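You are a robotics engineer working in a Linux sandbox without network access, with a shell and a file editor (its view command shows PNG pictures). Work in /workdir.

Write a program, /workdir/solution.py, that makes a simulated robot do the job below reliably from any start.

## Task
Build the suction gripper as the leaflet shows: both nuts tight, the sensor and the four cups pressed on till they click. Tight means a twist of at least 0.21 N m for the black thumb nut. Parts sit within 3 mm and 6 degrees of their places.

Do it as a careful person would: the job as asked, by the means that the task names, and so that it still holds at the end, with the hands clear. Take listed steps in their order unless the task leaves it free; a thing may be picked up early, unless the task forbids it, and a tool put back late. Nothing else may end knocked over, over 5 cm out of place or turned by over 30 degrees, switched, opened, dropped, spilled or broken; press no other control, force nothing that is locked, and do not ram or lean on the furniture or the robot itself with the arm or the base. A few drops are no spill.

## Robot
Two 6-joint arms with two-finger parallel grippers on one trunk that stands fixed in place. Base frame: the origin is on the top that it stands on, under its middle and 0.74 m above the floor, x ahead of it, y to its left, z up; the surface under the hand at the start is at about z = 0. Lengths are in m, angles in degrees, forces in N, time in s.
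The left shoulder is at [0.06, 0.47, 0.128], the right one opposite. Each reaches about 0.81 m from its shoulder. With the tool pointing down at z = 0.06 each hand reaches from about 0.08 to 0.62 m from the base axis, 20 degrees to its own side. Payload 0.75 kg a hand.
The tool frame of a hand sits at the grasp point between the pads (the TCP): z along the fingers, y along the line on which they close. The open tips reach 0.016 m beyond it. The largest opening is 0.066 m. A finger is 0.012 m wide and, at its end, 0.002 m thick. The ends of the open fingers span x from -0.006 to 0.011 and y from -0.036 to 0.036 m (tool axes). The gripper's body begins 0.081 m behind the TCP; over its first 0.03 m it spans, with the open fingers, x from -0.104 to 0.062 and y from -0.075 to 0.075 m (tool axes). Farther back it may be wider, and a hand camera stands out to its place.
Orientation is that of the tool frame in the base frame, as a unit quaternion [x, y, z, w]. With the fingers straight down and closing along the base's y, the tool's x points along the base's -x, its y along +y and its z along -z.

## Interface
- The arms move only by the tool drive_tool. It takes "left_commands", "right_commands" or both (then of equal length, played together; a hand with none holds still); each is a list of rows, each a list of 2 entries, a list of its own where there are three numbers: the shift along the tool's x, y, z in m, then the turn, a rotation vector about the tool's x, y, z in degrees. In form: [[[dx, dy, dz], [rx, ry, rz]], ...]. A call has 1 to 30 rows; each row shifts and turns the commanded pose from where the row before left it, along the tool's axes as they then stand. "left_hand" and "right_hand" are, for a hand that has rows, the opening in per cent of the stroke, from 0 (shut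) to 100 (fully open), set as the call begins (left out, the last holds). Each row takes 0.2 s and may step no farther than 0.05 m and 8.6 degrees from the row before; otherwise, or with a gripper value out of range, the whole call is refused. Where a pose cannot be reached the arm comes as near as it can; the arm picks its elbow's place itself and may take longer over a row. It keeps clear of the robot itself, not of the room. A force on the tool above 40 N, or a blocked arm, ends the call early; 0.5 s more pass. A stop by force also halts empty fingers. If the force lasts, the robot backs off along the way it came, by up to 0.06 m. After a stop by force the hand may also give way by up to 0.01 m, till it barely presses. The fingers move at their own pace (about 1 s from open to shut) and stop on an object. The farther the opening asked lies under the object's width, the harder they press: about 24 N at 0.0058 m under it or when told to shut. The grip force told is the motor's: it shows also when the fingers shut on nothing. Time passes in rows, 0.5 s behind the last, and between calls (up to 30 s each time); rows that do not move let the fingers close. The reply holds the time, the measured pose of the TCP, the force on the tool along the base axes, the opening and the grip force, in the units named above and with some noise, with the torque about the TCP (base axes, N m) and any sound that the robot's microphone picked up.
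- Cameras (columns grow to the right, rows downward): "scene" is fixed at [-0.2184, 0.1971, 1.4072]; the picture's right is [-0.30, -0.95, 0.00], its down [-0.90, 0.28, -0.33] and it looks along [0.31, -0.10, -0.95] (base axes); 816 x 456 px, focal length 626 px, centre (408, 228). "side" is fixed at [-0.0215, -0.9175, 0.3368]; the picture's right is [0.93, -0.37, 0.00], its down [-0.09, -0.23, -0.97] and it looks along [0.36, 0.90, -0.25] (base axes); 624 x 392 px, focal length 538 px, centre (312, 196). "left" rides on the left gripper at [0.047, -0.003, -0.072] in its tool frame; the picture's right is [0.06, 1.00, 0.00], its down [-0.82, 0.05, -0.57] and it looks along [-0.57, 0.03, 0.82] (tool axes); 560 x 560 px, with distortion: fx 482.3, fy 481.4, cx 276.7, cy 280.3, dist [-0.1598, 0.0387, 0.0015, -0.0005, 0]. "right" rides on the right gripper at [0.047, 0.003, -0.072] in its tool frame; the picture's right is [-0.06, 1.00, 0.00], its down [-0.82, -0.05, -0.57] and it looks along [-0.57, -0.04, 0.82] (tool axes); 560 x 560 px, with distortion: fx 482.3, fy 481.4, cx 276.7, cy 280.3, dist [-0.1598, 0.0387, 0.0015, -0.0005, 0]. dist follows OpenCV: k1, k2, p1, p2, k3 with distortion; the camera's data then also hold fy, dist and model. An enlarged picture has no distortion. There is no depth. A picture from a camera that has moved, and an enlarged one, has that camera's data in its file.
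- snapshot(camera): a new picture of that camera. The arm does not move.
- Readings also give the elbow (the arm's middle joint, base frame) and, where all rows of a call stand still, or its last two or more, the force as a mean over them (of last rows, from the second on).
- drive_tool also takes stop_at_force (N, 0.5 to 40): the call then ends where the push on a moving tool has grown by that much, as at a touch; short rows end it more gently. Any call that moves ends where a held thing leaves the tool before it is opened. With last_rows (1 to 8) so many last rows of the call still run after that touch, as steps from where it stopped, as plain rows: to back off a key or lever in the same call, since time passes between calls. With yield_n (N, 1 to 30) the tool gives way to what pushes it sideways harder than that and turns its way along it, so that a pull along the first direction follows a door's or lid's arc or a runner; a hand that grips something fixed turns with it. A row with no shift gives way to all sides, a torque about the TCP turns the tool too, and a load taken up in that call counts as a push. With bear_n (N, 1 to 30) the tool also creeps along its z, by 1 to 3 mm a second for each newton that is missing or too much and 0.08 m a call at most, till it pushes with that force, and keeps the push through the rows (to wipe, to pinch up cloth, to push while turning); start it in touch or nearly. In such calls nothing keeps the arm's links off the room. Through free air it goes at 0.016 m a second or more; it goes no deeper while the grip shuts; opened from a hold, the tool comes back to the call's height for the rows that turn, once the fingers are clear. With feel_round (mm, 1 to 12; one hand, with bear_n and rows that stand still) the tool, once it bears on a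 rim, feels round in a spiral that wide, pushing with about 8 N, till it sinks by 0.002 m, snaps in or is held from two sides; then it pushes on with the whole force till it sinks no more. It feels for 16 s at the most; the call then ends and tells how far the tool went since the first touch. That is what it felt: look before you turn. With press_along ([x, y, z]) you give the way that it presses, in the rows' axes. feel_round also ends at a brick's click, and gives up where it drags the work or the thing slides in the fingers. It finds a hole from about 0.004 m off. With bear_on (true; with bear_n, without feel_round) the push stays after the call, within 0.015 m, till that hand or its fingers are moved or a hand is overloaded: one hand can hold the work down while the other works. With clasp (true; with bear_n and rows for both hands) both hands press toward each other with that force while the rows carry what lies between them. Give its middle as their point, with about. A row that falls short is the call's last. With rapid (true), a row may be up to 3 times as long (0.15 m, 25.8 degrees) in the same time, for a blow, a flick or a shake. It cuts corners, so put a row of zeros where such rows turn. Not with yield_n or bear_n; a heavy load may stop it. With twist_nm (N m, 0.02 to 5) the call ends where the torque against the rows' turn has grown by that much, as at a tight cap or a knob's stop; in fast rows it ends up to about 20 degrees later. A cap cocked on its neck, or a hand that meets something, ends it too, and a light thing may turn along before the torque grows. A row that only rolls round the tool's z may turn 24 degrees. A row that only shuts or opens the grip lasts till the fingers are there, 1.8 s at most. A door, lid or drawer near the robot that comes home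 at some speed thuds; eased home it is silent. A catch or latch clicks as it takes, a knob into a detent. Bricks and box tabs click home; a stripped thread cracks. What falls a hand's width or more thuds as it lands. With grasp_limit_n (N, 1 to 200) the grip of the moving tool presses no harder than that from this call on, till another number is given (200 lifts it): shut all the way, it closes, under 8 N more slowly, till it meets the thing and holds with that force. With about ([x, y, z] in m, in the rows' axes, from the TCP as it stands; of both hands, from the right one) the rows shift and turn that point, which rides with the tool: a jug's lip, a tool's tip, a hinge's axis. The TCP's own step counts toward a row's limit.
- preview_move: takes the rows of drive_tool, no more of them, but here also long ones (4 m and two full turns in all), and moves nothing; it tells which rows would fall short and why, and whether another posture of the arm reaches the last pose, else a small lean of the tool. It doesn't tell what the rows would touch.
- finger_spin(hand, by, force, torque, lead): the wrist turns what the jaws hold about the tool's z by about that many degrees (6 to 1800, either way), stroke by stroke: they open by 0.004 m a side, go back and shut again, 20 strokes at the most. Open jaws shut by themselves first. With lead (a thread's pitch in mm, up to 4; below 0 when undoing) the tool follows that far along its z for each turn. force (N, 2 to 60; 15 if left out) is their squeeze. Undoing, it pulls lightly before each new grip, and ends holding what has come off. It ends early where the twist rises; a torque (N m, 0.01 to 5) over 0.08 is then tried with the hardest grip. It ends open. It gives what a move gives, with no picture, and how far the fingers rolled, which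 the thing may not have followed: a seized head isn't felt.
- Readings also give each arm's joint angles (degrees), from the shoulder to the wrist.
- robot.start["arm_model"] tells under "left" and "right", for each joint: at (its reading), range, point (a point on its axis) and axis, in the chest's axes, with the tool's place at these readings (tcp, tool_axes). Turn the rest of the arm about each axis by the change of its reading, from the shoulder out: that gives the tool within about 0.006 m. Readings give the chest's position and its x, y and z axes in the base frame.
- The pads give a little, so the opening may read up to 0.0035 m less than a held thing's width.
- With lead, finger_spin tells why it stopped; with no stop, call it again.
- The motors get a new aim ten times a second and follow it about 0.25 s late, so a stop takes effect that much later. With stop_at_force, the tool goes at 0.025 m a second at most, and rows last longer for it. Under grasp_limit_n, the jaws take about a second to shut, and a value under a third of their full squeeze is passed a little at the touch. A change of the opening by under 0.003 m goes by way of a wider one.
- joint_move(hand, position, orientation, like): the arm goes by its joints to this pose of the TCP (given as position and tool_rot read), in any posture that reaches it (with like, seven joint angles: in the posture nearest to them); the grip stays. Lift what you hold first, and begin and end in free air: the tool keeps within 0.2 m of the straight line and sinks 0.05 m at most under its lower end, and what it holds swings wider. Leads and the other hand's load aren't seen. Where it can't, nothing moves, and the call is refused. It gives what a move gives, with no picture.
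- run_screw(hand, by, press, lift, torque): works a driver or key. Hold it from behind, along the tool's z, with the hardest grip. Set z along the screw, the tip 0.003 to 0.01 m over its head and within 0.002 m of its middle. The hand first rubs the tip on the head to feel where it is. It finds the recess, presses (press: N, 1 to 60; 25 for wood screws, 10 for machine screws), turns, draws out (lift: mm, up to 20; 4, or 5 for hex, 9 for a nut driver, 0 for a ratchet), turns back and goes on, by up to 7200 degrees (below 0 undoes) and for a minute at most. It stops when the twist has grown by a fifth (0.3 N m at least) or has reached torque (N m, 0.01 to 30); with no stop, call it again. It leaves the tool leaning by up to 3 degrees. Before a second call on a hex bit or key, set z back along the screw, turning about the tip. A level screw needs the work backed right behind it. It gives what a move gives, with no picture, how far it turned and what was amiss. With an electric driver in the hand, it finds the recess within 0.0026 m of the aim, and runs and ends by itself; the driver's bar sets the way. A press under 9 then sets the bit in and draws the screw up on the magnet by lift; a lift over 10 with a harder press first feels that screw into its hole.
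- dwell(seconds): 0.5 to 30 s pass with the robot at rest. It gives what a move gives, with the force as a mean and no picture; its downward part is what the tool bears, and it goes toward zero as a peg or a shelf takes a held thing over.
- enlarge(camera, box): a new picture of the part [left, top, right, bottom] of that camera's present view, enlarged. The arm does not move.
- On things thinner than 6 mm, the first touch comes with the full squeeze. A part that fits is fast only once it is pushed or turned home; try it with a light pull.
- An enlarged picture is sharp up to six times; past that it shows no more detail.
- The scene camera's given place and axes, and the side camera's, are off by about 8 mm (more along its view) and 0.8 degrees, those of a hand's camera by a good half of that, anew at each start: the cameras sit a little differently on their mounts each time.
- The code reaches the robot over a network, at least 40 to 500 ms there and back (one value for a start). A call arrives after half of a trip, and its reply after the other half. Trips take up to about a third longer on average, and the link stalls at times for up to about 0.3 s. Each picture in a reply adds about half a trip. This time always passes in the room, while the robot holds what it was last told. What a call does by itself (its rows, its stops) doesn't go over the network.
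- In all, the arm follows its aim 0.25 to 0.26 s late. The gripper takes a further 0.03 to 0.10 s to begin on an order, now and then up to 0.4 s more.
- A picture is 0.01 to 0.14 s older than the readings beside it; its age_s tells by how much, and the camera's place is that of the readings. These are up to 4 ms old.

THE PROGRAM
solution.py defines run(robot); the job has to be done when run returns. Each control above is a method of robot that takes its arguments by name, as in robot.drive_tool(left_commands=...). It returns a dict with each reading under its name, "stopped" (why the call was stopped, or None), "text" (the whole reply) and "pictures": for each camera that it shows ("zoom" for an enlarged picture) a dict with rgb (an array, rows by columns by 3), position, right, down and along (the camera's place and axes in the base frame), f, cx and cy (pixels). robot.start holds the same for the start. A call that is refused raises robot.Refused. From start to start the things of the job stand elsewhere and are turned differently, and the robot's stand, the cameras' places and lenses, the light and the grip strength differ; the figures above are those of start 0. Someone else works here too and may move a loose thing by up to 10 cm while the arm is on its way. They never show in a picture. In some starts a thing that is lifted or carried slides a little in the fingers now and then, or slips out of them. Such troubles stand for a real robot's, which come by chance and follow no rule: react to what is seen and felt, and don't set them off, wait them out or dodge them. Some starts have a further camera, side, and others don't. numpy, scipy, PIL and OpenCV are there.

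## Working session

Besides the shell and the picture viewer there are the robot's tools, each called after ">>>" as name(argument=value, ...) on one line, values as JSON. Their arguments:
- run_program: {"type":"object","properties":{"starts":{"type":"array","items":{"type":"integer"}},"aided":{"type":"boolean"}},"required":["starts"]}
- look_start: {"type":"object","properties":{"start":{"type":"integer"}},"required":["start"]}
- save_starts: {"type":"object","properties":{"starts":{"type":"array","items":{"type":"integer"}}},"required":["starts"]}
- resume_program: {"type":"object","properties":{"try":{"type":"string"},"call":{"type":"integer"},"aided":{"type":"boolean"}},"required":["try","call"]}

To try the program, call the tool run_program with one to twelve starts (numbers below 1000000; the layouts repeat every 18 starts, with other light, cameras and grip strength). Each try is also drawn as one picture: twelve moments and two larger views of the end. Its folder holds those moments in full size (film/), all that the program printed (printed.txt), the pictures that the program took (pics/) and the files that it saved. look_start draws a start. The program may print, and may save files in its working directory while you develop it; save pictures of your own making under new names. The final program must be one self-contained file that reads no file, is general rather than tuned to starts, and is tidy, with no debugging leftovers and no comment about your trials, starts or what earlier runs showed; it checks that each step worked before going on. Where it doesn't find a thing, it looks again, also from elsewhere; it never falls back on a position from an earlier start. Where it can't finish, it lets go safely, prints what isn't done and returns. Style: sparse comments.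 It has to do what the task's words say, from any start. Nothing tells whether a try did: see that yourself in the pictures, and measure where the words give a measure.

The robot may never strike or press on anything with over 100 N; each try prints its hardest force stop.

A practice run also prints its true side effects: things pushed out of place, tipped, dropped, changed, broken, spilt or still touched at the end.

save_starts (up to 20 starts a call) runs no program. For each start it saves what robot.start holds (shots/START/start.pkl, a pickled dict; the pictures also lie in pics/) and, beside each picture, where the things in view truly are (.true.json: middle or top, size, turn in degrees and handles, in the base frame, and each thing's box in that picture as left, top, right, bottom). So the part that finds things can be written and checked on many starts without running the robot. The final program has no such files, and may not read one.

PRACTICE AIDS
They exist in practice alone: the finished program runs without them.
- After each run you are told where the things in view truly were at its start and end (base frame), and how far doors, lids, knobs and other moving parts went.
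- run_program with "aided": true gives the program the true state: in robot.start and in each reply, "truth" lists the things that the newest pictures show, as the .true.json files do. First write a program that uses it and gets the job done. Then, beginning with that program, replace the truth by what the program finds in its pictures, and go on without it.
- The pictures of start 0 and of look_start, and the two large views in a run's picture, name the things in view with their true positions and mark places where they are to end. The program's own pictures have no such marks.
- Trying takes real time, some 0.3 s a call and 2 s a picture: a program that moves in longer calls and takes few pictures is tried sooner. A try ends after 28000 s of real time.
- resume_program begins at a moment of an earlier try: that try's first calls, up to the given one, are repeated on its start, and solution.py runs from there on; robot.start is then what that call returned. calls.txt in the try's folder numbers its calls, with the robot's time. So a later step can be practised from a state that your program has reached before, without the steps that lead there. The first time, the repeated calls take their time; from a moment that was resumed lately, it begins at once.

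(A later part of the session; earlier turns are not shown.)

```bash
cd /workdir/dev; cat p5_arm.py
```

```text
# ---------------------------------------------------------------- the arms

class Trouble(Exception):
    """A step did not go as planned."""


MOUNTS = {"left": pose(turn(np.array([-28.1, -26.45, 83.65]) * DEG), (0.0473, -0.0031, -0.0709)),
          "right": pose(turn(np.array([-26.9, -28.5, 90.2]) * DEG), (0.0473, 0.0033, -0.0714))}
POSE_UNITS = np.repeat([MM, DEG], 3)
WIDEST = 0.066
PAD = np.array([4.5, 0, 12]) * MM
STIFFNESS = np.array([43, 265, 227, 10.4, 37, 10.4])
# Joint offsets, sag under the arm's weight, and the set of the base and of the gripper.
ERROR_SIZES = np.r_[np.array([1.3, 0.7, 0.6, 2.2, 1.8, 3.5, 0.8, 0.8, 2.5]) * DEG,
                    np.repeat([1.0, 0.3, 1.2, 0.35], 3) * np.tile(POSE_UNITS, 2)]


def weight_levers(q):
    """How hard gravity pulls on each joint, as a lever in metres."""
    fore = about_y(q[1] + q[2])
    rolled = fore @ about_z(q[3])
    tool = rolled @ about_y(q[4])[:, 2]
    moment = 0.1 * np.cross(tool, -Z)
    elbow = 0.22 * fore[0, 2] + 0.55 * moment[1]
    return np.array([0, 0.28 * np.sin(q[1] + ELBOW_SET) + elbow, elbow, moment @ fore[:, 2], moment @ rolled[:, 1], 0])


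def friction_band(q):
    """The middle and half width of the band in which an aim can lead the joints without moving them."""
    levers = weight_levers(q)
    middle = -np.array([0, 0.3, 0, 0, 0, 0]) - np.array([0, 2.6, 1.6, 11, 3, 0]) * levers
    half = np.array([0.11, 0.5, 0.45, 0.2, 0.2, 0.15]) + np.array([0, 1.0, 0, 0, 0, 0]) * np.abs(levers)
    return middle * DEG, half * DEG


def cholesky(covariance):
    values, vectors = np.linalg.eigh(covariance / np.outer(POSE_UNITS, POSE_UNITS))
    return POSE_UNITS[:, None] * vectors * np.sqrt(np.maximum(values, 1e-6))


def derivative(function, x, sizes):
    """How a pose changes with each of its parameters."""
    base = function(x)
    return np.stack([difference(function(x + 0.01 * step), base) / (0.01 * step.sum()) for step in np.diag(sizes)], 1)


class Arm:
    def __init__(self, robot, name):
        self.robot, self.name = robot, name
        self.side = 1 if name == "left" else -1
        self.shoulder = np.array([0.06, 0.47 * self.side, 0.128])
        self.signs = np.array([-self.side, 1, 1, -self.side, 1, -self.side])
        self.errors = np.zeros(len(ERROR_SIZES))
        self.mount = MOUNTS[name]
        self.mount_doubt = np.diag(np.square([5.5, 5.5, 5.5, 0.5, 0.5, 0.5] * POSE_UNITS))
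        self.learnt = np.zeros((2, 6))
        self.offsets = []
        self.aim = None
        self.held = self.grip = None
        self.clicked = False
        self.table_tones = []
        self.read(robot.start)

    def read(self, reply):
        q = np.delete(reply[self.name + "_joint angles"], 2) * DEG * self.signs
        told = pose(Rotation.from_quat(reply[self.name + "_tool_rot"]).as_matrix(), reply[self.name + "_position"])
        weights = 0.035 * DEG / (0.12 * POSE_UNITS)
        J = jacobian(q, self.shoulder) * weights[:, None]
        miss = difference(told, forward(q, self.shoulder)) * weights
        self.q = q + np.linalg.solve(J.T @ J + np.eye(6), J.T @ miss)
        self.opening = reply[self.name + "_opening"]
        self.twist = reply[self.name + "_torque"][2]
        self.clicked |= any(word in str(reply.get("heard")) for word in ("snap", "click"))
        return reply

    def tool(self, q=None, errors=None):
        """Where the tool truly is at these readings."""
        q = self.q if q is None else q
        e = self.errors if errors is None else errors
        bent = q + e[:6] + np.array([0, e[6], e[7], e[8], e[8], 0]) * weight_levers(q) * (0, 2, 2, 1, 1, 0)
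        return nudge(forward(bent, self.shoulder), e[9:15], self.shoulder) @ pose(turn(e[18:]), e[15:18])

    def camera(self):
        return self.tool() @ self.mount

    def joints(self, T):
        """The readings at which the tool is truly at T."""
        q = backward(T, self.shoulder)
        for _ in range(3):
            if not np.isnan(q[0]):
                q = backward(T @ inverse(self.tool(q)) @ forward(q, self.shoulder), self.shoulder)
        return q

    def call(self, control, **arguments):
        reply = self.read(getattr(self.robot, control)(**arguments))
        if reply["stopped"]:
            self.aim = self.q
        return reply

    def take_aim(self, q):
        """Sends the arm to known aims, which the rows that follow build on."""
        T = forward(q + friction_band(q)[0], self.shoulder)
        self.aim = backward(T, self.shoulder)
        self.call("joint_move", hand=self.name, position=T[:3, 3].tolist(),
                  orientation=Rotation.from_matrix(T[:3, :3]).as_quat().tolist(),
                  like=np.insert(self.aim * self.signs / DEG, 2, 0).tolist())

    def send(self, aims, opening=None, **options):
        rows = []
        for aim in aims:
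            gap = np.abs(difference(forward(aim, self.shoulder), forward(self.aim, self.shoulder)))
            count = int(max(np.linalg.norm(gap[:3]) / 0.045, np.linalg.norm(gap[3:]) / (7.8 * DEG))) + 1
            for via in np.linspace(self.aim, aim, count + 1)[1:]:
                step = inverse(forward(self.aim, self.shoulder)) @ forward(via, self.shoulder)
                rows.append([step[:3, 3].tolist(), (turn_vector(step[:3, :3]) / DEG).tolist()])
                self.aim = via
        return self.drive(rows, opening, **options)

    def drive(self, rows, opening=None, **options):
        if opening is not None:
            options[self.name + "_hand"] = float(np.clip(100 * opening / WIDEST, 0, 100))
        for first in range(0, len(rows), 30):
            reply = self.call("drive_tool", **{self.name + "_commands": rows[first:first + 30]}, **options)
            if reply["stopped"]:
                break
        return reply

    def lead(self, q, way):
        """The aim that drags each joint to q, moving the way given (-1 to 1)."""
        middle, half = friction_band(q)
        down, up = middle - half + self.learnt[0], middle + half + self.learnt[1]
        return q + (up + down) / 2 + way * (up - down) / 2

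    def follow(self, path, learn=0.0, **options):
        """Drives through joint readings, one row each, allowing for sag and friction."""
        start = self.q
        steps = np.diff([start] + list(path), axis=0)
        share = np.linalg.norm(steps, axis=1, keepdims=True)
        ways = np.clip(steps * share.sum() / np.maximum(share, 1e-9) / (0.06 * DEG), -1, 1)
        for row in range(1, len(ways)):
            ways[row] = ways[row] if share[row] > 1e-9 else ways[row - 1]
        reply = self.send([self.lead(q, way) for q, way in zip(path, ways)], **options)
        if learn and not reply["stopped"]:
            miss = np.clip(path[-1] - self.q, -0.6 * DEG, 0.6 * DEG)
            stuck = np.abs(self.q - start) < 0.3 * np.abs(path[-1] - start)
            self.learnt += np.where(stuck, miss + 0.04 * DEG * ways[-1], learn * miss) * [ways[-1] < -0.9, ways[-1] > 0.9]
            self.learnt = np.clip(self.learnt, -0.7 * DEG, 0.7 * DEG)
        return reply

    def paces(self, a, b, length, angle):
        """How many steps it takes between two postures if none is to be longer than these."""
        far = np.linalg.norm(forward(a, self.shoulder)[:3, 3] - forward(b, self.shoulder)[:3, 3])
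        return int(max(far / length, np.abs(b - a).max() / angle)) + 1

    def travel(self, path, **options):
        """Drives through postures, easing in at each."""
        rows = []
        for a, b in zip([self.q] + path, path):
            if not np.array_equal(a, b):
                count = self.paces(a, b, 35 * MM, 7 * DEG)
                rows += [a + (b - a) * share / count for share in [*range(1, count), count - 0.35, count]]
        return self.follow(rows + [path[-1]], **options)

    def line(self, T, pace, learn=0.0, **options):
        """Moves the tool straight to T, by so many metres a row."""
        start = self.tool()
        gap = difference(T, start)
        count = int(max(np.linalg.norm(gap[:3]), 0.15 * np.linalg.norm(gap[3:])) / pace) + 1
        shares = np.linspace(0, 1, count + 1)[1:]
        if pace > 4 * MM and count > 1:
            shares = np.r_[shares[:-1], 1 - np.array([0.4, 0.12, 0]) / count]
        path = [self.joints(nudge(start, gap * share)) for share in shares]
        if np.isnan(path).any():
            raise Trouble("out of reach")
        return self.follow(path, learn, **options)

    def rest(self, rows=1, **options):
        return self.send([self.aim] * rows, **options)

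    def relax(self, rows=1, **options):
        """Takes the aim back to the middle of the friction band, so that the arm neither creeps nor presses."""
        return self.send([self.lead(self.q, 0)] * rows, **options)

    def bring(self, q, point, place, R):
        """Readings near q that put a point of the tool at a place with the elbow left alone, the tool nearly at R."""
        q, free = q.copy(), [0, 1, 3, 4, 5]
        weights = np.repeat([1 / (0.02 * MM), 1 / DEG], 3)
        for _ in range(3):
            now, J = self.tool(q), jacobian(q, self.shoulder)
            J[:3] += np.cross(J[3:].T, now[:3, :3] @ point).T
            wish = np.r_[place - apply(now, point), turn_vector(R @ now[:3, :3].T)]
            q[free] += np.linalg.lstsq(J[:, free] * weights[:, None], wish * weights, rcond=None)[0]
        return q

    def stroke(self, T, point, offset=np.zeros(3), pace=2 * MM, learn=0.0, **options):
        """Takes a point of the tool to where T puts it, plus an offset; the elbow, which jitters most, stays still."""
        start, goal = apply(self.tool(), point), apply(T, point) + offset
        count = int(np.linalg.norm(goal - start) / pace) + 1
        path = [self.q]
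        for share in np.linspace(0, 1, count + 1)[1:]:
            place = start + (goal - start) * share
            if not offset[:2].any() and goal[2] < start[2]:
                place[:2] = goal[:2]
            path.append(self.bring(path[-1], point, place, T[:3, :3]))
        return self.follow(path[1:], learn, **options)

    def approach(self, T, point, height, across, **options):
        """Brings a point of the tool to a height over where T puts it, coming from above."""
        q = self.bring(self.joints(T), point, apply(T, point) + (height + 8 * MM) * Z, T[:3, :3])
        if not np.isfinite(q).all():
            raise Trouble("out of reach")
        count = self.paces(self.q, q, 8 * MM, 4 * DEG)
        self.follow([*np.linspace(self.q, q, count + 1)[1:], q], 0.3, **options)
        self.stroke(T, point, height * Z, learn=0.5)
        return self.settle(T, point, height, across)

    def roll(self, angle, opening=None, **options):
        """Turns the last joint alone."""
        count = int(abs(angle) / (23.9 * DEG)) + 1
        self.aim = self.aim + np.r_[np.zeros(5), angle]
        return self.drive([[[0, 0, 0], [0, 0, angle / count / DEG]]] * count, opening, **options)

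    def feel_round(self, width):
        """Lets a held part that bears on a rim seek its hole."""
        return self.drive([[[0, 0, 0], [0, 0, 0]]] * 3, bear_n=4, feel_round=width / MM,
                          press_along=(-self.tool()[2, :3]).tolist())

    def press(self, force, point, rows=4, **options):
        """Pushes straight down at a point of the tool, by the aims that make the joints' springs bear that force."""
        J = jacobian(self.q, self.shoulder)
        load = -force * (J[2] + np.cross(J[3:].T, self.tool()[:3, :3] @ point)[:, 2])
        aim = self.lead(self.q, np.array([0, 1, 0, 0, 0, 0])) + load / STIFFNESS
        return self.send(list(np.linspace(self.aim, aim, rows + 1)[1:]) + [aim], **options)

    def settle(self, T, point, height, across, along=1.2 * MM, tries=8):
        """Corrects till a point of the tool stands so high over where T puts it; tells what is left."""
        for attempt in range(tries + 1):
            miss = apply(T, point) + height * Z - apply(self.tool(), point)
            if np.hypot(*miss[:2]) < across and abs(miss[2]) < along or attempt == tries:
                return miss
            J = jacobian(self.q, self.shoulder)
            J[:3] += np.cross(J[3:].T, self.tool()[:3, :3] @ point).T
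            scale = np.array([across, across, along, *[0.7 * DEG] * 3])
            wish = np.r_[miss, np.zeros(3)] / scale
            self.follow([self.q + sparse_step(J / scale[:, None], wish)], learn=0.4)

    def view(self):
        view = View(self.robot.snapshot(camera=self.name)["pictures"][self.name])
        # The picture is newer than the readings; its stated place tells how far the arm has crept since.
        self.offsets.append(view.camera[:3, 3] - (forward(self.q, self.shoulder) @ MOUNTS[self.name])[:3, 3])
        crept = self.offsets[-1] - np.median(self.offsets, 0) * (1, 1, 0)
        J = jacobian(self.q, self.shoulder)[:3, :3]
        self.q = self.q + np.r_[np.linalg.solve(J.T @ J + 0.003 * np.eye(3), J.T @ crept), 0, 0, 0]
        view.camera = self.camera()
        return view

    def mask_fingers(self, view):
        for side in (-1, 1):
            hull = apply(inverse(self.mount), finger_points(FINGER_HULL, self.opening, side))
            view.ignore(view.shadow(np.vstack([np.linspace(a, b, 12) for a, b in itertools.combinations(hull, 2)])))

    def in_hand(self):
        """The solids of the fingers and of what they hold, in the camera's frame."""
        solids = fingers_model(self.opening).solids
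        if self.held:
            solids += self.held.kind.model.solids.moved(self.held.T)
        return solids.moved(inverse(self.mount))

    def see_held(self, view):
        """Measures how the held part sits in the fingers; tells whether it is there."""
        fingers = fingers_model(self.opening + 0.6 * MM).solids.moved(inverse(self.mount))
        to_camera, kind = inverse(self.mount), self.held.kind
        lever = np.eye(6)
        lever[:3, 3:] = np.cross(np.eye(3), to_camera[:3, :3] @ (self.held.T[:3, 3] - PAD)).T
        for sizes in ((2, 0.7, 2, 1.5, 4, 1.5), (5, 1, 5, 3, 14, 3)):
            modes = lever @ np.kron(np.eye(2), to_camera[:3, :3]) * sizes * POSE_UNITS
            match = locate(view, kind.model, to_camera @ self.held.T, modes, fingers)
            if match.support > 0.3 and match.x @ match.x < 25:
                self.held.T = self.mount @ match.T
                return True
        return False

    def see_fingers(self, view):
        """Refines the camera's place on the gripper by the fingers' outline."""
        T = inverse(self.mount)
        lever = np.eye(6)
        lever[:3, 3:] = np.cross(np.eye(3), T[:3, 3]).T
        modes = lever @ cholesky(self.mount_doubt)
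        match = locate(view, fingers_model(self.opening), T, modes)
        if match.support > 0.45:
            self.mount = inverse(match.T)
            modes = np.linalg.solve(lever, modes)
            self.mount_doubt = modes @ np.linalg.inv(match.information + np.eye(6)) @ modes.T
        return match


def sparse_step(J, wish):
    """The joint change that does most of what is wished with few joints, since each that moves adds jitter."""
    best = None
    for count in (1, 2, 3, 4):
        for chosen in map(list, itertools.combinations(range(6), count)):
            change = np.zeros(6)
            change[chosen] = np.linalg.lstsq(J[:, chosen], wish, rcond=None)[0]
            cost = np.sum(np.square(J @ change - wish)) + np.sum(np.square(J[:, chosen] * 0.07 * DEG))
            if best is None or cost < best[0]:
                best = cost, change
    return best[1]


class Calibration:
    """Estimates the errors of both arms and the place of the body from pictures of the body."""
    UNMODELLED = np.diag(np.square([0.3, 0.3, 0.5, 0.25, 0.25, 0.15] * POSE_UNITS))

    def __init__(self, arms, place):
        self.arms = arms
        self.model = BODY
        self.sizes = np.r_[ERROR_SIZES, ERROR_SIZES, 18 * MM, 18 * MM, 3 * DEG]
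        self.x, self.P = np.r_[np.zeros(2 * len(ERROR_SIZES)), place], np.diag(self.sizes ** 2)
        self.loosen(0, 0)

    def loosen(self, distance, angle):
        """Folds the sightings into the prior and allows that the body has moved since."""
        self.P[-3:, -3:] += np.diag(np.square([distance, distance, angle]))
        self.prior, self.sightings = (self.x, self.P), []

    def body(self, x=None):
        x = self.x if x is None else x
        return pose(about_z(x[-1]), (x[-3], x[-2], 0))

    def share(self, arm):
        return self.arms.index(arm) * len(ERROR_SIZES) + np.arange(len(ERROR_SIZES))

    def doubt(self, arm, T):
        """The covariance that the arm's errors give to a thing at T as seen in its camera."""
        share = self.share(arm)
        H = derivative(lambda e: inverse(arm.tool(errors=e) @ arm.mount) @ T, self.x[share], ERROR_SIZES)
        return H @ self.P[np.ix_(share, share)] @ H.T + self.UNMODELLED

    def expect(self, arm, q):
        """The body's pose in the arm's camera, and its derivative."""
        def seen(y):
            return inverse(arm.tool(q, y[:-3]) @ arm.mount) @ self.body(y)

        used = np.r_[self.share(arm), -3:0]
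        H = np.zeros((6, len(self.x)))
        H[:, used] = derivative(seen, self.x[used], self.sizes[used])
        return seen(self.x[used]), H

    def observe(self, arm, view, blockers=None, least=0.3):
        T, H = self.expect(arm, arm.q)
        modes = cholesky(H @ self.P @ H.T + self.UNMODELLED)
        match = locate(view, self.model, T, modes, blockers)
        match.good = match.support > least and match.count > 60 and match.x @ match.x < 40
        if match.good:
            if len(self.sightings) > 14:
                self.loosen(0, 0)
            spread = modes @ np.linalg.inv(match.information + 0.02 * np.eye(6))
            self.sightings.append((arm, arm.q, nudge(match.T, spread @ match.x),
                                   np.linalg.inv(spread @ modes.T + self.UNMODELLED)))
            self.solve()
            view.camera = arm.camera()
        return match

    def solve(self):
        for _ in range(3):
            information = np.linalg.inv(self.prior[1])
            pull = information @ (self.prior[0] - self.x)
            for arm, q, seen, weight in self.sightings:
                T, H = self.expect(arm, q)
                information = information + H.T @ weight @ H
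                pull = pull + H.T @ weight @ difference(seen, T)
            self.P = np.linalg.inv(information)
            self.x = self.x + self.P @ pull
        for arm in self.arms:
            arm.errors = self.x[self.share(arm)]
```

```bash
cd /workdir/dev; cat p6_plan.py p7_find.py
```

```text
# ---------------------------------------------------------------- room to move

FINGER_PLANES = hull_planes(FINGER_HULL * MM).astype(np.float32)
BULK_CORNERS = np.vstack([corners(*box) for box in BULK])
LINK_RADII = np.array([50, 45, 45, 55, 45, 40, 40, 40]) * MM
SIDE_LIMITS = (-0.70, 0.578)
SIGHT = about_y(-22 * DEG) @ Z
Reach = collections.namedtuple("Reach", "cost arm grip spin tool opening way")


def link_balls(q, shoulder):
    upper, fore, _ = links(q, shoulder)
    return np.vstack([apply(upper, [(0, 0, 0.14), (0, 0, 0.21), (0, 0, 0.275)]),
                      apply(fore, np.outer([0, 0.08, 0.16, 0.23, 0.3], Z))])


def strain(q):
    """How awkward a posture is: near a joint's limit, or with the soft forearm rolled far."""
    return 3 * np.exp(-np.minimum(q - JOINT_LOW, JOINT_HIGH - q) / (9 * DEG)).sum() + (q[3] / (70 * DEG)) ** 2


class Room:
    """What one arm has to keep clear of, and the postures and paths that do."""

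    def __init__(self, arm, points, solids, front):
        self.arm, self.solids, self.front = arm, solids, front
        self.points = points.astype(np.float32)
        self.tree = spatial.cKDTree(points)

    def gaps(self, q, opening):
        """The room left round the fingers, under them, round the gripper's bulk, and round the links."""
        tool = self.arm.tool(q)
        local = (self.points - tool[:3, 3].astype(np.float32)) @ tool[:3, :3].astype(np.float32)
        local[:, 1] = np.abs(local[:, 1])
        local = local[(local[:, 2] < 0.05) & (local[:, 1] < 0.11) & (np.abs(local[:, 0] + 0.025) < 0.12)]
        near = local[(np.abs(local[:, 0]) < 0.055) & (local[:, 2] > -0.1)] - np.float32(Y * opening / 2)
        fingers = (FINGER_PLANES[:, :3] @ near.T + FINGER_PLANES[:, 3:]).max(0).min(initial=0.03)
        balls = link_balls(q, self.arm.shoulder)
        local = np.vstack([local, apply(inverse(tool), balls[:3])]).T
        outside = np.maximum(np.maximum(BULK[:, 0, :, None] - local, local - BULK[:, 1, :, None]), 0)
        distances = np.sqrt(np.square(outside).sum(1).min(0))
        distances[-3:] -= LINK_RADII[:3]
        tips = apply(tool, np.vstack([finger_points(FINGER_HULL, opening, side) for side in (-1, 1)]))
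        hull = np.vstack([apply(tool, BULK_CORNERS), balls])
        radii = np.r_[np.zeros(len(BULK_CORNERS)), LINK_RADII]
        walls = (np.c_[self.front - hull[:, 0], SIDE_LIMITS[1] - hull[:, 1], hull[:, 1] - SIDE_LIMITS[0]].min(1) - radii).min()
        return np.array([fingers, tips[:, 2].min() + 2.5 * MM, min(distances.min(), hull[:, 2].min()) - 5 * MM,
                         min((self.tree.query(balls)[0] - LINK_RADII).min() - 10 * MM, 3 * walls)])

    def gap_round(self, model, T):
        return self.tree.query(apply(T, model.skin[::2]), distance_upper_bound=0.04)[0].min(initial=0.04)

    def slack(self, q, opening):
        gap = self.gaps(q, opening).min()
        if self.arm.held:
            model, T = self.arm.held.kind.model, self.arm.tool(q) @ self.arm.held.T
            gap = min(gap, self.gap_round(model, T), apply(T, model.skin)[:, 2].min())
        return gap

    def passable(self, path, opening, margin=18 * MM):
        """Whether a path keeps the margin, which may taper off toward ends that lie close to something."""
        fine = [path[0]]
        for a, b in zip(path, path[1:]):
            fine += list(np.linspace(a, b, self.arm.paces(a, b, 14 * MM, 5 * DEG) + 1)[1:])
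        spots = np.array([forward(q, self.arm.shoulder)[:3, 3] for q in fine])
        run = np.r_[0, np.cumsum(np.linalg.norm(np.diff(spots, axis=0), axis=1))]
        first, last = (self.slack(q, opening) - 2 * MM for q in (path[0], path[-1]))
        needed = np.minimum(margin, np.minimum(first + 0.12 * run, last + 0.12 * (run[-1] - run)))
        order = np.random.default_rng(0).permutation(len(fine))
        return all(self.slack(fine[i], opening) > needed[i] for i in order)

    def raised(self, q, height):
        """The posture with the tool at least that high, drawn in or pushed out as far as it must be."""
        T = self.arm.tool(q)
        if T[2, 3] >= height:
            return q
        out = unit((T[:3, 3] - self.arm.shoulder) * (1, 1, 0))
        for back in (0, 0.03, -0.03, 0.06, 0.1):
            higher = self.arm.joints(shift(*(Z * (height - T[2, 3]) - back * out)) @ T)
            if in_range(higher):
                return higher
        return q

    def route(self, goal, opening):
        start = self.arm.q
        rng = np.random.default_rng(0)
        for a, b in ((0.13, 0.13), (0.17, 0.17), (0.22, 0.22), (0.28, 0.28), (0.34, 0.34), (0, 0.22), (0.22, 0)):
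            via = [self.raised(start, a), self.raised(goal, b)]
            if self.passable([start, *via, goal], opening):
                return [*via, goal]
        for margin in np.repeat([18 * MM, 10 * MM], 120):
            first, last = (self.raised(q, rng.uniform(0.05, 0.3)) for q in (start, goal))
            middle = first + (last - first) * rng.uniform(-0.2, 1.2, 6) + rng.normal(size=6) * 12 * DEG
            if in_range(middle) and self.slack(middle, opening) > margin:
                if self.passable([start, first, middle, last, goal], opening, margin):
                    return [first, middle, last, goal]
        raise Trouble("no free way for the %s arm" % self.arm.name)

    def viewpoint(self, point, distance, azimuth=None, tilt=8 * DEG):
        """The cost and posture of the best clear view of a point, or None."""
        azimuth = bearing(point - self.arm.shoulder) if azimuth is None else azimuth
        choices = []
        for swing, tip, scale in itertools.product(np.arange(-180, 180, 20) * DEG, np.array([-30, -15, 0, 15, 30]) * DEG,
                                                   (0.8, 1, 1.25)):
            R = tool_frame(azimuth + swing, tilt + tip)
            eye = point - scale * distance * R @ SIGHT
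            T = pose(R, eye - R @ self.arm.mount[:3, 3])
            q = backward(T, self.arm.shoulder)
            if in_range(q):
                choices.append((strain(q) + 0.5 * swing ** 2 + 6 * tip ** 2 + 4 * abs(scale - 1), T, eye))
        around = point + np.vstack([0.02 * circle(6), np.zeros(3)])
        for cost, T, eye in sorted(choices, key=lambda choice: choice[0]):
            q = self.arm.joints(T)
            if in_range(q) and self.slack(q, WIDEST) > 20 * MM and not self.solids.hide(eye, around).any():
                return cost, q
        return None

    def reach(self, kind, T, grip, focus=None):
        """The easiest way to close this grip on a part at T and draw it away, or None.

        With a focus, which the camera should face, it is the way to set the part on a seat at T.
        """
        choices, seated = [], focus is not None
        for spin in kind.spins:
            tool = T @ spin @ inverse(grip.G)
            if tool[2, 2] < -0.3 and abs(tool[2, 1]) < 0.2:
                q = backward(tool, self.arm.shoulder)
                if in_range(q):
                    away = max(0, 0.2 - tool[:2, :3] @ SIGHT @ unit(focus[:2] - T[:2, 3])) if seated else 0
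                    choices.append((strain(q) + 10 * tool[2, 1] ** 2 + 1.5 * away, spin, tool))
        best = None
        for cost, spin, tool in sorted(choices, key=lambda choice: choice[0]):
            if best and cost > best.cost - 0.1:
                break
            q = self.arm.joints(tool)
            for spare in ([10 * MM] if seated else [16 * MM, 10 * MM]) if in_range(q) else []:
                gaps = self.gaps(q, grip.width + spare)
                if gaps.min() < (-1 * MM if seated else 0):
                    continue
                total = cost + (2 * np.exp(-gaps / (3 * MM)) * (0.3 if seated else 1, 0.3, 1, 1)).sum() + 0.3 * (spare < 12 * MM)
                if best and total > best.cost:
                    continue
                way = self.way_out(kind, T, tool, grip.width + spare, gaps.min(), seated)
                if way is not None:
                    best = Reach(total + 1 - way[2], self.arm, grip, spin, tool, grip.width + spare, way)
        return best

    def way_out(self, kind, T, tool, opening, gap, seated):
        """A straight stretch along which the hand and the part are free."""
        lengths = np.array([10, 22, 40]) * MM + (kind.travel - 15 * MM) * seated * np.array([0, 0.5, 1]) + 10 * MM * seated * Z
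        ways = [Z] if seated else [Z, -tool[:3, 2], unit(unit(-tool[:3, 2] * (1, 1, 0)) + 0.05 * Z)]
        touch = 0 if seated else min(self.gap_round(kind.model, T), 4 * MM) - 0.7 * MM
        for way in ways:
            for length in lengths:
                lift = shift(*way * length)
                q = self.arm.joints(lift @ tool)
                if not in_range(q) or self.gaps(q, opening).min() < min(gap, 3 * MM) - 1 * MM:
                    break
                if not seated and self.gap_round(kind.model, lift @ T) < touch:
                    break
            else:
                return way
        return None


# ---------------------------------------------------------------- finding things on the table

CELL = 1.5 * MM
GRID = np.dstack(np.meshgrid(np.arange(-0.12, 0.72, CELL), np.arange(-0.62, 0.62, CELL), 0.0)).astype(np.float32)


class Part:
    """A part with its pose: on the table, in the tool's frame while held, in the body's frame once fitted."""

    def __init__(self, kind, T, quality=0.0):
        self.kind, self.T, self.quality = kind, T, quality
        self.failures = 0

    def middle(self):
        return apply(self.T, self.kind.middle)

    def gap(self, point):
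        """How far a point lies outside the box round the part."""
        skin, local = self.kind.model.skin, apply(inverse(self.T), point)
        return np.maximum(skin.min(0) - local, local - skin.max(0)).max()


def on_table(places):
    return (np.abs(places[..., :2] - (0.28, 0)) < (0.32, 0.545)).all(-1)


def on_map(view, image, height=0.0):
    """An image of this view as it lies on a level; zero where the view tells nothing."""
    to_camera = inverse(view.camera)
    H = view.K @ np.c_[to_camera[:3, :2] * CELL, apply(to_camera, GRID[0, 0] + height * Z)]
    laid = cv2.warpPerspective(np.float32(image * view.free), H, GRID.shape[1::-1],
                               flags=cv2.INTER_LINEAR | cv2.WARP_INVERSE_MAP)
    rays = GRID - np.float32(view.camera[:3, 3])
    ahead = rays @ np.float32(view.camera[:3, 2]) > 0.03
    return laid * (ahead & (np.hypot(rays[..., 0], rays[..., 1]) < 1.5 * view.camera[2, 3]))


def cast(eye, points):
    """Where points seem to lie on the table."""
    return eye + (points - eye) * eye[2] / np.maximum(eye[2] - points[:, 2:], 0.02)


def overlay(evidence, outline, reach, rim=4):
    """Slides an outline over a map of signs; gives its best score, which is 1 for a full fit, and that shift."""
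    cells = ((outline - GRID[0, 0])[:, :2] / CELL).round().astype(np.int32)
    lo, r = cells.min(0) - rim, int(reach / CELL)
    inside = np.zeros((cells.max(0) - lo + rim + 1)[::-1], np.uint8)
    cv2.fillConvexPoly(inside, cv2.convexHull(cells - lo), 1)
    around = grown(inside, rim) & (inside == 0)
    template = np.float32(0.65 * inside / inside.sum() - 0.35 * around / around.sum())
    window = cv2.warpAffine(evidence, np.float32([[1, 0, r - lo[0]], [0, 1, r - lo[1]]]),
                            tuple(int(n) + 2 * r for n in inside.shape[::-1]), flags=cv2.INTER_NEAREST)
    _, score, _, best = cv2.minMaxLoc(cv2.matchTemplate(window, template, cv2.TM_CCORR))
    return score, np.r_[np.subtract(best, r) * CELL, 0]


def tones(view):
    """Brightness, redness and blueness, as logarithms."""
    r, g, b = np.moveaxis(np.log(cv2.GaussianBlur(view.rgb.astype(np.float32), (0, 0), 1) + 4), 2, 0)
    return np.array([(r + g + b) / 3, r - g, b - g])


def colours(view, tint):
    """Signs that tell which pixels have a part's or a board's colour; tint is the table's redness and blueness."""
    bright, red, blue = tones(view) - np.float32([0, *tint])[:, None, None]
    size = int(0.06 * view.K[0, 0] / view.camera[2, 3])
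    around = cv2.morphologyEx(bright, cv2.MORPH_CLOSE, np.ones((size, size), np.uint8))
    dim = around - bright
    pink = cv2.GaussianBlur(blue + 0.4 * red, (0, 0), 1.5)
    grey = (np.abs(red) < 0.18) & (np.abs(blue - 0.1) < 0.25)
    dark = np.uint8(grey & (dim > 0.3) & (pink > 0.02))
    masks = {"blue": (blue > 0.22) & (red < -0.16), "green": (red < -0.35) & (np.abs(blue + 0.1) < 0.28),
             "orange": (red > 0.2) & (blue < -0.12) & (red > -0.33 * blue),
             "dark": cv2.morphologyEx(dark, cv2.MORPH_CLOSE, np.ones((size // 14, size // 14), np.uint8))}
    signs = {colour: 2.0 * mask - 1 for colour, mask in masks.items()}
    signs["board"] = np.clip(pink / 0.03 - 1.2, -1, 1) * (grey & (dim < 0.6))
    return signs


def find_boards(evidence):
    """The poses of both boards on a map of signs, each up to a half turn."""
    found = []
    for model in (CUP_BOARD, SPRING_BOARD):
        choices = []
        for yaw in np.arange(0, 180, 3) * DEG:
            T = pose(about_z(yaw), (0.3, 0, 0))
            score, move = overlay(evidence, apply(T, model.skin), 0.5, 8)
            choices.append((score, shift(*move) @ T))
        score, T = max(choices, key=lambda choice: choice[0])
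        if score > 0.35:
            found.append((model, T))
            evidence = np.where(footprint(apply(T, model.skin)), 0, evidence)
    return found


def footprint(points):
    cells = ((points - GRID[0, 0])[:, :2] / CELL).round().astype(np.int32)
    return cv2.fillConvexPoly(np.zeros(GRID.shape[:2], np.uint8), cv2.convexHull(cells), 1) > 0


def levels(boards, place):
    """The heights of what may lie under a place."""
    gap = min([model.solids.distance(apply(inverse(T), [place * (1, 1, 0) + BOARD / 2 * Z]))[0] for model, T in boards],
              default=1)
    return [0.0] if gap > 5 * MM else [BOARD] if gap < -5 * MM else [0.0, BOARD]


def fit_on_table(view, model, T, solids, across=2.5, yaw=8):
    """Fits a thing that rests near the pose T; the match's pose is given in the base frame."""
    to_camera = inverse(view.camera)
    modes = np.kron(np.eye(2), to_camera[:3, :3]) * [across, across, 1.2, 1.5, 1.5, yaw] * POSE_UNITS
    match = locate(view, model, to_camera @ T, modes, solids.moved(to_camera))
    match.T = view.camera @ match.T
    return match


def share_shown(view, part, solids):
    points = apply(part.T, part.kind.patch * 0.9 + part.kind.patch.mean(0) * 0.1)
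    points = np.vstack([points, (points + points[::-1]) / 2])
    return (view.shows(view.pixels(points)) & ~solids.hide(view.camera[:3, 3], points, 2 * MM)).mean()


def find_parts(view, signs, boards, solids):
    """The parts that a view shows; solids are the fixed things that may hide them."""
    eye, found = view.camera[:3, 3], []
    clear = np.ones(GRID.shape[:2], np.float32)
    for colour in dict.fromkeys(kind.colour for kind in KINDS):
        kinds = [kind for kind in KINDS if kind.colour == colour]
        evidence = on_map(view, signs[colour])
        for model, T in boards:
            if model is CUP_BOARD and colour == "dark":
                evidence[footprint(cast(eye, apply(T, HOLDER)))] = 0
        spots, tried = peaks(evidence * clear), []
        while spots:
            spot = spots.pop()
            if any(np.linalg.norm(spot - other) < 9 * MM for other in tried):
                continue
            tried.append(spot)
            part = explain(view, evidence * clear, spot, kinds, boards, solids)
            if part:
                found.append(part)
                solids = solids + part.kind.model.solids.moved(part.T)
                outline = part.kind.patch if part.kind is CROSS_ARM else part.kind.model.skin
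                clear[footprint(cast(eye, apply(part.T, outline)))] = 0
                spots = peaks(evidence * clear)
    return found


def peaks(evidence):
    """The spots where a colour lies thickest, the thickest last."""
    strength = cv2.GaussianBlur(np.maximum(evidence, 0), (0, 0), 3)
    tops = (strength > 0.45) & (strength >= cv2.dilate(strength, np.ones((9, 9))))
    return list(GRID[tops][np.argsort(strength[tops])])


def guesses(view, evidence, spot, kinds, boards, solids):
    """Resting poses that would put a part's colour at a spot of the map, the likeliest first."""
    eye, found = view.camera[:3, 3], []
    for kind, height in itertools.product(kinds, (0.0, BOARD)):
        for slant, azimuth in kind.attitudes(18 if kind is CROSS_ARM else 12):
            T = kind.resting(height * Z, slant, azimuth)
            middle = apply(T, kind.patch.mean(0))
            place = spot + (eye - spot) * middle[2] / eye[2]
            T = shift(*(place - middle)) @ T
            if on_table(place) and height in levels(boards, apply(T, kind.middle)) and not solids.hide(eye, place[None])[0]:
                score, move = overlay(evidence, cast(eye, apply(T, kind.patch)), 0.45 * np.ptp(kind.patch[:, 0]))
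                found.append((score, kind, slant, shift(*move * (1 - place[2] / eye[2])) @ T))
    least = max([0.33] + [guess[0] - 0.3 for guess in found])
    ranked = []
    for score, kind, slant, T in found:
        edges = view.visible(kind.model, inverse(view.camera) @ T) if score > least else [[]]
        if len(edges[0]) > 12:
            agreement = view.shift_scores(*view.normals(inverse(view.camera) @ T, *edges), 2, 2.2 / eye[2]).max()
            ranked.append((0.5 * score + agreement + 0.05 * (slant == 0), kind, slant, T))
    return [guess[1:] for guess in sorted(ranked, key=lambda guess: -guess[0])]


def explain(view, evidence, spot, kinds, boards, solids):
    """The part that best accounts for a patch of colour, which seems to lie at a spot; or None."""
    eye, best, least, tries = view.camera[:3, 3], None, 0.62, collections.Counter()
    for kind, slant, T in guesses(view, evidence, spot, kinds, boards, solids):
        tries[kind, slant] += 1
        if tries[kind, slant] <= 2 + (slant > 0) and not (least > 1.02 and slant > 0):
            match = fit_on_table(view, kind.model, T, solids)
            score = overlay(evidence, cast(eye, apply(match.T, kind.patch)), CELL)[0]
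            merit = match.score + 0.5 * score + 0.06 * (slant == 0)
            inside = solids.distance(apply(match.T, kind.model.skin)).min() < -5 * MM
            if merit > least and match.support > 0.3 and score > 0.33 and not inside:
                sight = eye - apply(match.T, kind.middle)
                best, least = Part(kind, match.T, score * sight[2] ** 2 / np.linalg.norm(sight) ** 3), merit
                best.debug = merit, score, match
    if best and share_shown(view, best, solids) > (0.4 if best.kind is CROSS_ARM else 0.8):
        return best
    return None
```

```bash
cd /workdir/dev; cat p8_cell.py d_log.py
```

```text
# ---------------------------------------------------------------- the table as last seen

PARKING = (0.30, 0.42, 0.29)
PLACES = np.array([p for p in itertools.product(np.arange(-0.025, 0.6, 0.025), np.arange(-0.525, 0.54, 0.025), [0.0])])


class Seat:
    """A place for a part on the body, or on the part in another seat."""

    def __init__(self, kind, offset, host=None):
        self.kind, self.offset, self.host = kind, offset, host
        self.filled = self.done = False

    def pose(self):
        return self.offset if self.host is None else self.host.pose() @ self.offset


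def leaflet_steps():
    arms = [Seat(CROSS_ARM, pose(about_z(90 * DEG), (x, 0, 0.06))) for x in (-0.07, 0.07)]
    return [arms, [Seat(NUT, shift(x, 0, 0.076)) for x in (-0.07, 0.07)], [Seat(SENSOR, shift(z=0.062))],
            *([Seat(kind, shift(x, 0, z), arm) for arm in arms for x in (-0.07, 0.07)]
              for kind, z in ((SPRING, 0.016), (CUP, 0.045)))]


def solids_of(things):
    return sum((model.solids.moved(T) for model, T in things), Solids())


def upright(T, height=0.0):
    return pose(about_z(bearing(T[:3, 0])), (*T[:2, 3], height))


class Cell:
    """The arms, and what their cameras have seen of the things round them."""

    def __init__(self, robot):
        self.robot = robot
        self.arms = [Arm(robot, "left"), Arm(robot, "right")]
        self.steps = leaflet_steps()
        self.seats = sum(self.steps, [])
        self.calibration = self.leaflet = None
        self.boards, self.loose = [], []
        self.last_place = np.array([0.3, 0, 0])

    def body(self):
        return self.calibration.body()

    def assembly(self, seats):
        model = Model(BODY.spacing).join(BODY, np.eye(4))
        for seat in seats:
            model.join(seat.kind.model, seat.pose(), edges=seat.kind is CROSS_ARM)
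        return model

    def fill(self, seat, filled=True):
        seat.filled = filled
        self.calibration.model = self.assembly(seat for seat in self.seats if seat.filled)

    def fixtures(self):
        return [(STAND, np.eye(4)), (LEAFLET, self.leaflet), (self.calibration.model, self.body())]

    def things(self, without=None):
        return self.fixtures() + self.boards + [(part.kind.model, part.T) for part in self.loose if part is not without]

    def room(self, arm, without=None, extra=()):
        other = self.arms[arm is self.arms[0]]
        points = [apply(T, model.skin) for model, T in [*self.things(without), *extra]]
        points.append(apply(other.tool(self.parking(other)), HAND_SKIN))
        return Room(arm, np.vstack(points), solids_of(self.fixtures()), max(0.61, self.leaflet[0, 3] + 0.1))

    def parking(self, arm):
        return backward(pose(tool_frame(-12 * DEG * arm.side), np.multiply(PARKING, (1, arm.side, 1))), arm.shoulder)

    def move(self, arm, goal, opening=None):
        """Takes an arm to a posture by a free way, once the other one is parked."""
        other = self.arms[arm is self.arms[0]]
        if np.abs(other.q - self.parking(other)).max() > 5 * DEG:
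            self.travel(other, self.parking(other))
        self.travel(arm, goal, opening)

    def travel(self, arm, goal, opening=None):
        if not in_range(goal):
            raise Trouble("out of reach")
        arm.travel(self.room(arm).route(goal, max(arm.opening, opening or 0)), opening=opening)
        if np.linalg.norm(arm.tool()[:3, 3] - arm.tool(goal)[:3, 3]) > 15 * MM:
            raise Trouble("the %s arm did not arrive" % arm.name)

    def look_at(self, point, distance, arms=None, opening=WIDEST, **wishes):
        """Brings the handiest camera over a point and takes a picture."""
        choices = [(self.room(arm).viewpoint(point, distance, **wishes), arm) for arm in arms or self.arms]
        choices = [(choice, arm) for choice, arm in choices if choice]
        if not choices:
            raise Trouble("no clear view")
        (_, q), arm = min(choices, key=lambda c: c[0][0] + 2 * np.linalg.norm(point - c[1].shoulder)
                          + 0.5 * np.linalg.norm(point - c[1].tool()[:3, 3]))
        self.move(arm, q, opening)
        return arm, arm.view()

    def scene(self):
        return View(self.robot.snapshot(camera="scene")["pictures"]["scene"])

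    def set_up(self):
        """Parks the arms, finds the body and the leaflet, and calibrates both arms on the body."""
        for arm in self.arms:
            arm.take_aim(self.parking(arm))
        scene, views = self.scene(), []
        self.leaflet = scan([scene], LEAFLET, (0.38, 0.72), (-0.25, 0.25), np.arange(-12, 13, 2) * DEG, 5 * MM)[0][1]
        seen = scan([scene], BODY, (0.05, 0.55), (-0.3, 0.3), np.arange(0, 180, 6) * DEG, 5 * MM)[0][1]
        self.calibration = Calibration(self.arms, np.r_[seen[:2, 3], bearing(seen[:3, 0])])
        for arm in self.arms:
            for swing, tilt, opening in ((0, 0, WIDEST), (45, 25, 0.035), (-50, 0, WIDEST)):
                top = self.body()[:3, 3] + 0.1 * Z
                _, view = self.look_at(top, 0.21, [arm], opening, tilt=tilt * DEG,
                                       azimuth=bearing(top - arm.shoulder) + swing * DEG)
                arm.see_fingers(view)
                arm.mask_fingers(view)
                self.calibration.observe(arm, view)
                self.note_table(arm, view)
                views.append((arm, arm.q, view))
        for arm, q, view in views:
            view.camera = arm.tool(q) @ arm.mount
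        x, y = (self.leaflet + self.body() - seen)[:2, 3]
        self.leaflet = scan([view for *_, view in views], LEAFLET, (x - 0.055, x + 0.03), (y - 0.025, y + 0.025),
                            bearing(self.leaflet[:3, 0]) + np.arange(-4, 5, 2) * DEG, 3 * MM)[0][1]

    def note_table(self, arm, view):
        """Gathers the table's colour as this arm's camera renders it."""
        pixels = view.pixels(PLACES)
        seen = view.shows(pixels) & ~solids_of(self.fixtures()).hide(view.camera[:3, 3], PLACES)
        columns, rows = pixels[seen].astype(int).T
        arm.table_tones += list(tones(view)[1:, rows, columns].T)

    def sweep(self, middle, radius):
        """Pictures that cover the table round a point, the nearest places first."""
        solids = solids_of(self.fixtures())
        places = PLACES + 0.02 * Z
        places = places[(solids.distance(places) > 0.015) & (np.linalg.norm(places - middle, axis=1) < radius)]
        places = places[(places[:, 0] < self.leaflet[0, 3] - 0.09) | (np.abs(places[:, 1] - self.leaflet[1, 3]) > 0.21)]
        while len(places) > 10:
            crowd = spatial.cKDTree(places).query_ball_point(places, 0.15, return_length=True)
            point = places[(crowd * np.exp(-2 * np.linalg.norm(places - middle, axis=1))).argmax()]
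            places = places[np.linalg.norm(places - point, axis=1) > 0.06]
            try:
                arm, view = self.look_at(point, 0.37)
            except Trouble:
                continue
            arm.mask_fingers(view)
            eye = view.camera[:3, 3]
            covered = (np.hypot(*(places - eye)[:, :2].T) < eye[2]) & ~solids.hide(eye, places)
            for offset in 0.02 * circle(4):
                covered &= view.shows(view.pixels(places + offset))
            places, middle = places[~covered], point
            yield arm, view

    def explore(self):
        """Looks over the whole table for the boards and the parts."""
        views = list(self.sweep(np.array([0.3, -0.45, 0]), 2))
        for arm, view in views:
            self.note_table(arm, view)
        evidence = sum(on_map(view, self.signs(arm, view)["board"], BOARD) for arm, view in views)
        evidence /= sum(on_map(view, 1, BOARD) for _, view in views) + 0.2
        for model, T in self.fixtures()[1:]:
            evidence[footprint(apply(T, model.skin))] = 0
        self.boards = []
        for model, T in find_boards(evidence * on_table(GRID)):
            self.boards.append((model, max((T, T @ pose(about_z(np.pi))), key=lambda turned: sum(
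                self.fit_board(view, model, turned)[1] for _, view in views))))
        for arm, view in views:
            self.survey(arm, view)

    def search(self, kind, middle):
        """Looks about, nearest a point first, till a part of this kind shows up that was not known."""
        known = list(self.loose)
        for arm, view in self.sweep(middle, 2):
            self.survey(arm, view)
            if any(part.kind is kind and part not in known for part in self.loose):
                break

    def signs(self, arm, view):
        return colours(view, np.median(arm.table_tones, 0))

    def fit_board(self, view, model, T):
        """A board's pose as this view has it, and the number of its edge points that bear it out."""
        match = fit_on_table(view, model, T, solids_of(self.fixtures()), 3, 1.5)
        good = match.count > 90 and match.support > 0.3
        return upright(match.T) if good else T, match.count * match.support

    def survey(self, arm, view):
        """Brings the list of loose parts up to date with a picture."""
        self.boards = [(model, self.fit_board(view, model, T)[0]) for model, T in self.boards]
        signs, solids = self.signs(arm, view), solids_of(self.fixtures() + self.boards)
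        found = find_parts(view, signs, self.boards, solids)
        solids += solids_of((part.kind.model, part.T) for part in found)
        unseen = list(self.loose)
        for new in found:
            twins = [old for old in unseen if old.kind.colour == new.kind.colour and old.gap(new.middle()) < 4 * MM]
            if twins:
                old = min(twins, key=lambda old: np.linalg.norm(old.middle() - new.middle()))
                unseen.remove(old)
                if new.quality > 0.7 * old.quality:
                    old.kind, old.T, old.quality = new.kind, new.T, new.quality
            else:
                self.loose.append(new)
        eye = view.camera[:3, 3]
        for old in unseen:
            if np.hypot(*(old.middle() - eye)[:2]) < eye[2] and share_shown(view, old, solids) > 0.9:
                evidence = on_map(view, signs[old.kind.colour])
                if overlay(evidence, cast(eye, apply(old.T, old.kind.patch)), 5 * MM)[0] < 0.15:
                    self.loose.remove(old)

    def inspect(self, part, arm=None):
        """Takes a close look at a part, or two that agree if it does not stand; tells whether it is still there."""
        axes = []
        for swing in (0, 70, -70, 140):
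            part.quality = 0.0
            azimuth = bearing(part.middle() - (arm or self.arms[int(part.middle()[1] < 0)]).shoulder) + swing * DEG
            arm, view = self.look_at(part.middle(), 0.25 if part.kind is CROSS_ARM else 0.2, arm and [arm],
                                     azimuth=azimuth, tilt=(-4 + 10 * len(axes)) * DEG)
            arm.mask_fingers(view)
            self.survey(arm, view)
            if part not in self.loose:
                return False
            if part.quality:
                axis = part.T[:3, 2]
                if axis[2] > 0.97 or any((abs if part.kind is SPRING else float)(axis @ other) > 0.97 for other in axes):
                    return True
                axes.append(axis)
        if not part.quality:
            self.loose.remove(part)
        return part in self.loose

    def free_spots(self, part):
        """Roomy places on the table: the handiest for each arm, and for both."""
        points = np.vstack([apply(T, model.skin) for model, T in self.things()])
        room = spatial.cKDTree(points[points[:, 2] < 0.2, :2]).query(PLACES[:, :2])[0]
        room *= solids_of(self.things()).distance(PLACES + 5 * MM * Z) > 0
        room -= np.ptp(part.kind.patch[:, 0]) / 2
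        spans = np.array([np.linalg.norm((PLACES - arm.shoulder)[:, :2], axis=1) for arm in self.arms])
        merit = np.where(room > 0.025, np.minimum(room, 0.09), -9) - 0.05 * np.linalg.norm(PLACES - part.middle(), axis=1)
        merit -= np.maximum(np.abs(PLACES[:, 1]) - 0.45, 0) + np.maximum(PLACES[:, 0] - 0.52, 0) + np.maximum(0.08 - PLACES[:, 0], 0)
        spots = []
        for awkward in [*np.abs(spans - 0.37) * 0.3] * 2 + [np.maximum(spans.max(0) - 0.5, 0)] * 2:
            best = (merit - awkward).argmax()
            if merit[best] > -1:
                spots.append(PLACES[best])
                merit = np.where(np.linalg.norm(PLACES - PLACES[best], axis=1) < 0.06, -9, merit)
        return spots


import pickle, glob, time, traceback, sys, io
np.set_printoptions(suppress=True, linewidth=200, precision=1)
D=dict(clock=0.0,calls=0,depth=0,T=None,views=[],truth=[],stats=collections.Counter())
LOG=open('log.txt','w')
def say(*a): print(f"{D['clock']:6.1f}"+' '*(1+D['depth']),*a,file=LOG,flush=True)
def show(x):
    if isinstance(x,Part): return f"{x.kind.name}@{(x.middle()/MM).round()} lean {lean(x.T)/DEG:.0f}"
    if isinstance(x,Seat): return f"seat:{x.kind.name}{(x.pose()[:2,3]/MM).round()}"
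    if isinstance(x,Reach): return f"<{x.arm.name} grip {x.grip.angle/DEG:.0f} cost {x.cost:.1f} tilt {180-lean(x.tool)/DEG:.0f} at {(x.tool[:3,3]/MM).round()} lean {lean(x.tool@x.grip.G)/DEG:.0f} way {x.way[2]:.1f}>"
    if isinstance(x,Arm): return x.name
    if isinstance(x,Kind): return x.name
    if isinstance(x,Match): return f"M({x.support:.2f},{x.count},{x.x@x.x:.0f},{getattr(x,'good','')})"
    if isinstance(x,(tuple,list)): return '('+', '.join(map(show,x))+')' if len(x)<5 else '[..]'
    if isinstance(x,np.ndarray): return str((x[:3,3] if x.ndim==2 else x)/MM)
    if isinstance(x,View): return 'view'
    return str(x)
def traced(cls,name,before=True,after=None):
    f=getattr(cls,name)
    def g(self,*a,**k):
        if before: say(name,*map(show,a))
        D['depth']+=1; t=time.process_time()
        try: r=f(self,*a,**k)
        except Exception as e:
            if not getattr(e,'said',0):
                e.said=1; say('!!',name,repr(e),[f'{x.name}:{x.lineno}' for x in traceback.extract_tb(e.__traceback__) if x.name!='g'][-3:])
                if not(name=='look_at'): D['stats'][str(e)[:30]]+=1
            raise
        finally: D['depth']-=1
        if after: after(self,r,*a,**k)
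        elif r is not None: say('=',name,show(r),f'{time.process_time()-t:.0f}s')
        return r
    setattr(cls,name,g)
for n in 'fetch plan inspect grasp put set_aside fit review screw_down push_home recover search make_room find_body set_up finish'.split(): traced(Job,n)
traced(Job,'explore',after=lambda s,r:(say('loose',*map(show,sorted(s.loose,key=lambda p:p.kind.name))),say('boards',[(T[:2,3]/MM,round(bearing(T[:3,0])/DEG)) for m,T in s.boards]),D['stats'].update({'found%d'%len(s.loose):1})))
traced(Job,'look_at',False,lambda *a,**k:0); traced(Job,'travel',False,lambda *a,**k:0)
traced(Job,'sight',False,lambda s,r,*a:D.update(T=r if r is not None else D['T']))
traced(Job,'let_go',False,lambda s,r,*a:D.update(T=None))
traced(Job,'measure',False,lambda s,r,seat,*a:say('measure',None if r is None else difference(r,seat.pose())/POSE_UNITS))
traced(Job,'centre_on',False,lambda s,r,arm,T,p,h:say('nut',r[:3,3]/MM,'off',(apply(arm.tool(),p)-r[:3,3])/MM))
traced(Job,'grasp',False,lambda s,r,p,reach:r and say('held',round(reach.arm.opening/MM,1),difference(reach.arm.held.T,reach.grip.G)/POSE_UNITS))
traced(Calibration,'observe',False,lambda s,r,*a:say('observe',show(r)))
def foot(name):
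    def after(a,r,*x,**k):
        if D['T'] is not None and a.held:
            W=a.tool()@a.held.T; f=min((W[:3,3],apply(W,a.held.kind.height*Z)),key=lambda p:p[2])
            say(name,(f-D['T'][:3,3])/MM-a.held.kind.travel/MM*Z,f'lean {min(lean(W),np.pi-lean(W))/DEG:.1f}',x[0] if name=='press' else '')
            if name=='feel_round': D['stats']['feel '+a.held.kind.name]+=1
    return after
for n in('stroke','settle','feel_round','press'): traced(Arm,n,False,foot(n))
_see=Arm.see_held
def see_held(a,v):
    T=a.held.T; r=_see(a,v); say('in hand',r,show(D['match']),difference(a.held.T,T)/POSE_UNITS); return r
Arm.see_held=see_held
_locate=locate
def locate(*a):
    D['match']=m=_locate(*a); return m
_view=Arm.view
def view(a):
    v=_view(a); D['views'].append(dict(call=D['calls'],clock=D['clock'],arm=a.name,q=a.q,opening=a.opening,camera=v.camera,mount=a.mount,held=a.held and (a.held.kind.name,a.held.T),truth=D['truth'])); return v
Arm.view=view
class Spy:
    def __init__(s,r): s.r=r; s.start=r.start; s.Refused=r.Refused
    def __getattr__(s,k):
        def f(**a):
            r=getattr(s.r,k)(**a); D['calls']+=1; D['clock']=r.get('clock',D['clock']); D['truth']=r.get('truth',[])
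            if r.get('heard'): say('heard',r['heard'])
            if r.get('stopped'): say('stopped',r['stopped'][:70], 'twist_nm' in a and (r['left_torque'][2],r['right_torque'][2]) or '')
            if k=='drive_tool' and len(a)==1 and len(list(a.values())[0])==3 and abs(list(a.values())[0][0][1][2]-1.2)<1e-3: say('twist',r[list(a)[0][:-9]+'_torque'][2])
            return r
        return f
class Saver(pickle.Pickler):
    def persistent_id(s,o):
        if isinstance(o,Spy): return 'robot'
        if isinstance(o,(type,Model,Kind)):
            for k,v in globals().items():
                if v is o: return k
class Loader(pickle.Unpickler):
    def persistent_load(s,k): return D['robot'] if k=='robot' else globals()[k]
_complete=Job.complete
def complete(s,seat):
    s.robot.dwell(seconds=0.5); Saver(open(f"state_{D['clock']:.2f}.pkl",'wb')).dump((s.__dict__,D['calls'])); say('=====',show(seat),'call',D['calls']); _complete(s,seat)
Job.complete=complete
_run=run
def run(robot):
    D['robot']=spy=Spy(robot); t=time.process_time()
    if robot.start['clock']>1:
        state,D['calls']=Loader(open(sorted(glob.glob(f"/workdir/runs/*/state_{robot.start['clock']:.2f}.pkl"))[-1],'rb')).load()
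        Job.set_up=Job.explore=lambda s:0; Job.__init__=lambda s,r:s.__dict__.update(state)
    try: _run(spy)
    except Exception: say(traceback.format_exc()); print('CRASH',traceback.format_exc()[-300:])
    finally: pickle.dump(D['views'],open('views.pkl','wb')); print(dict(D['stats']),f'cpu {time.process_time()-t:.0f}')
```

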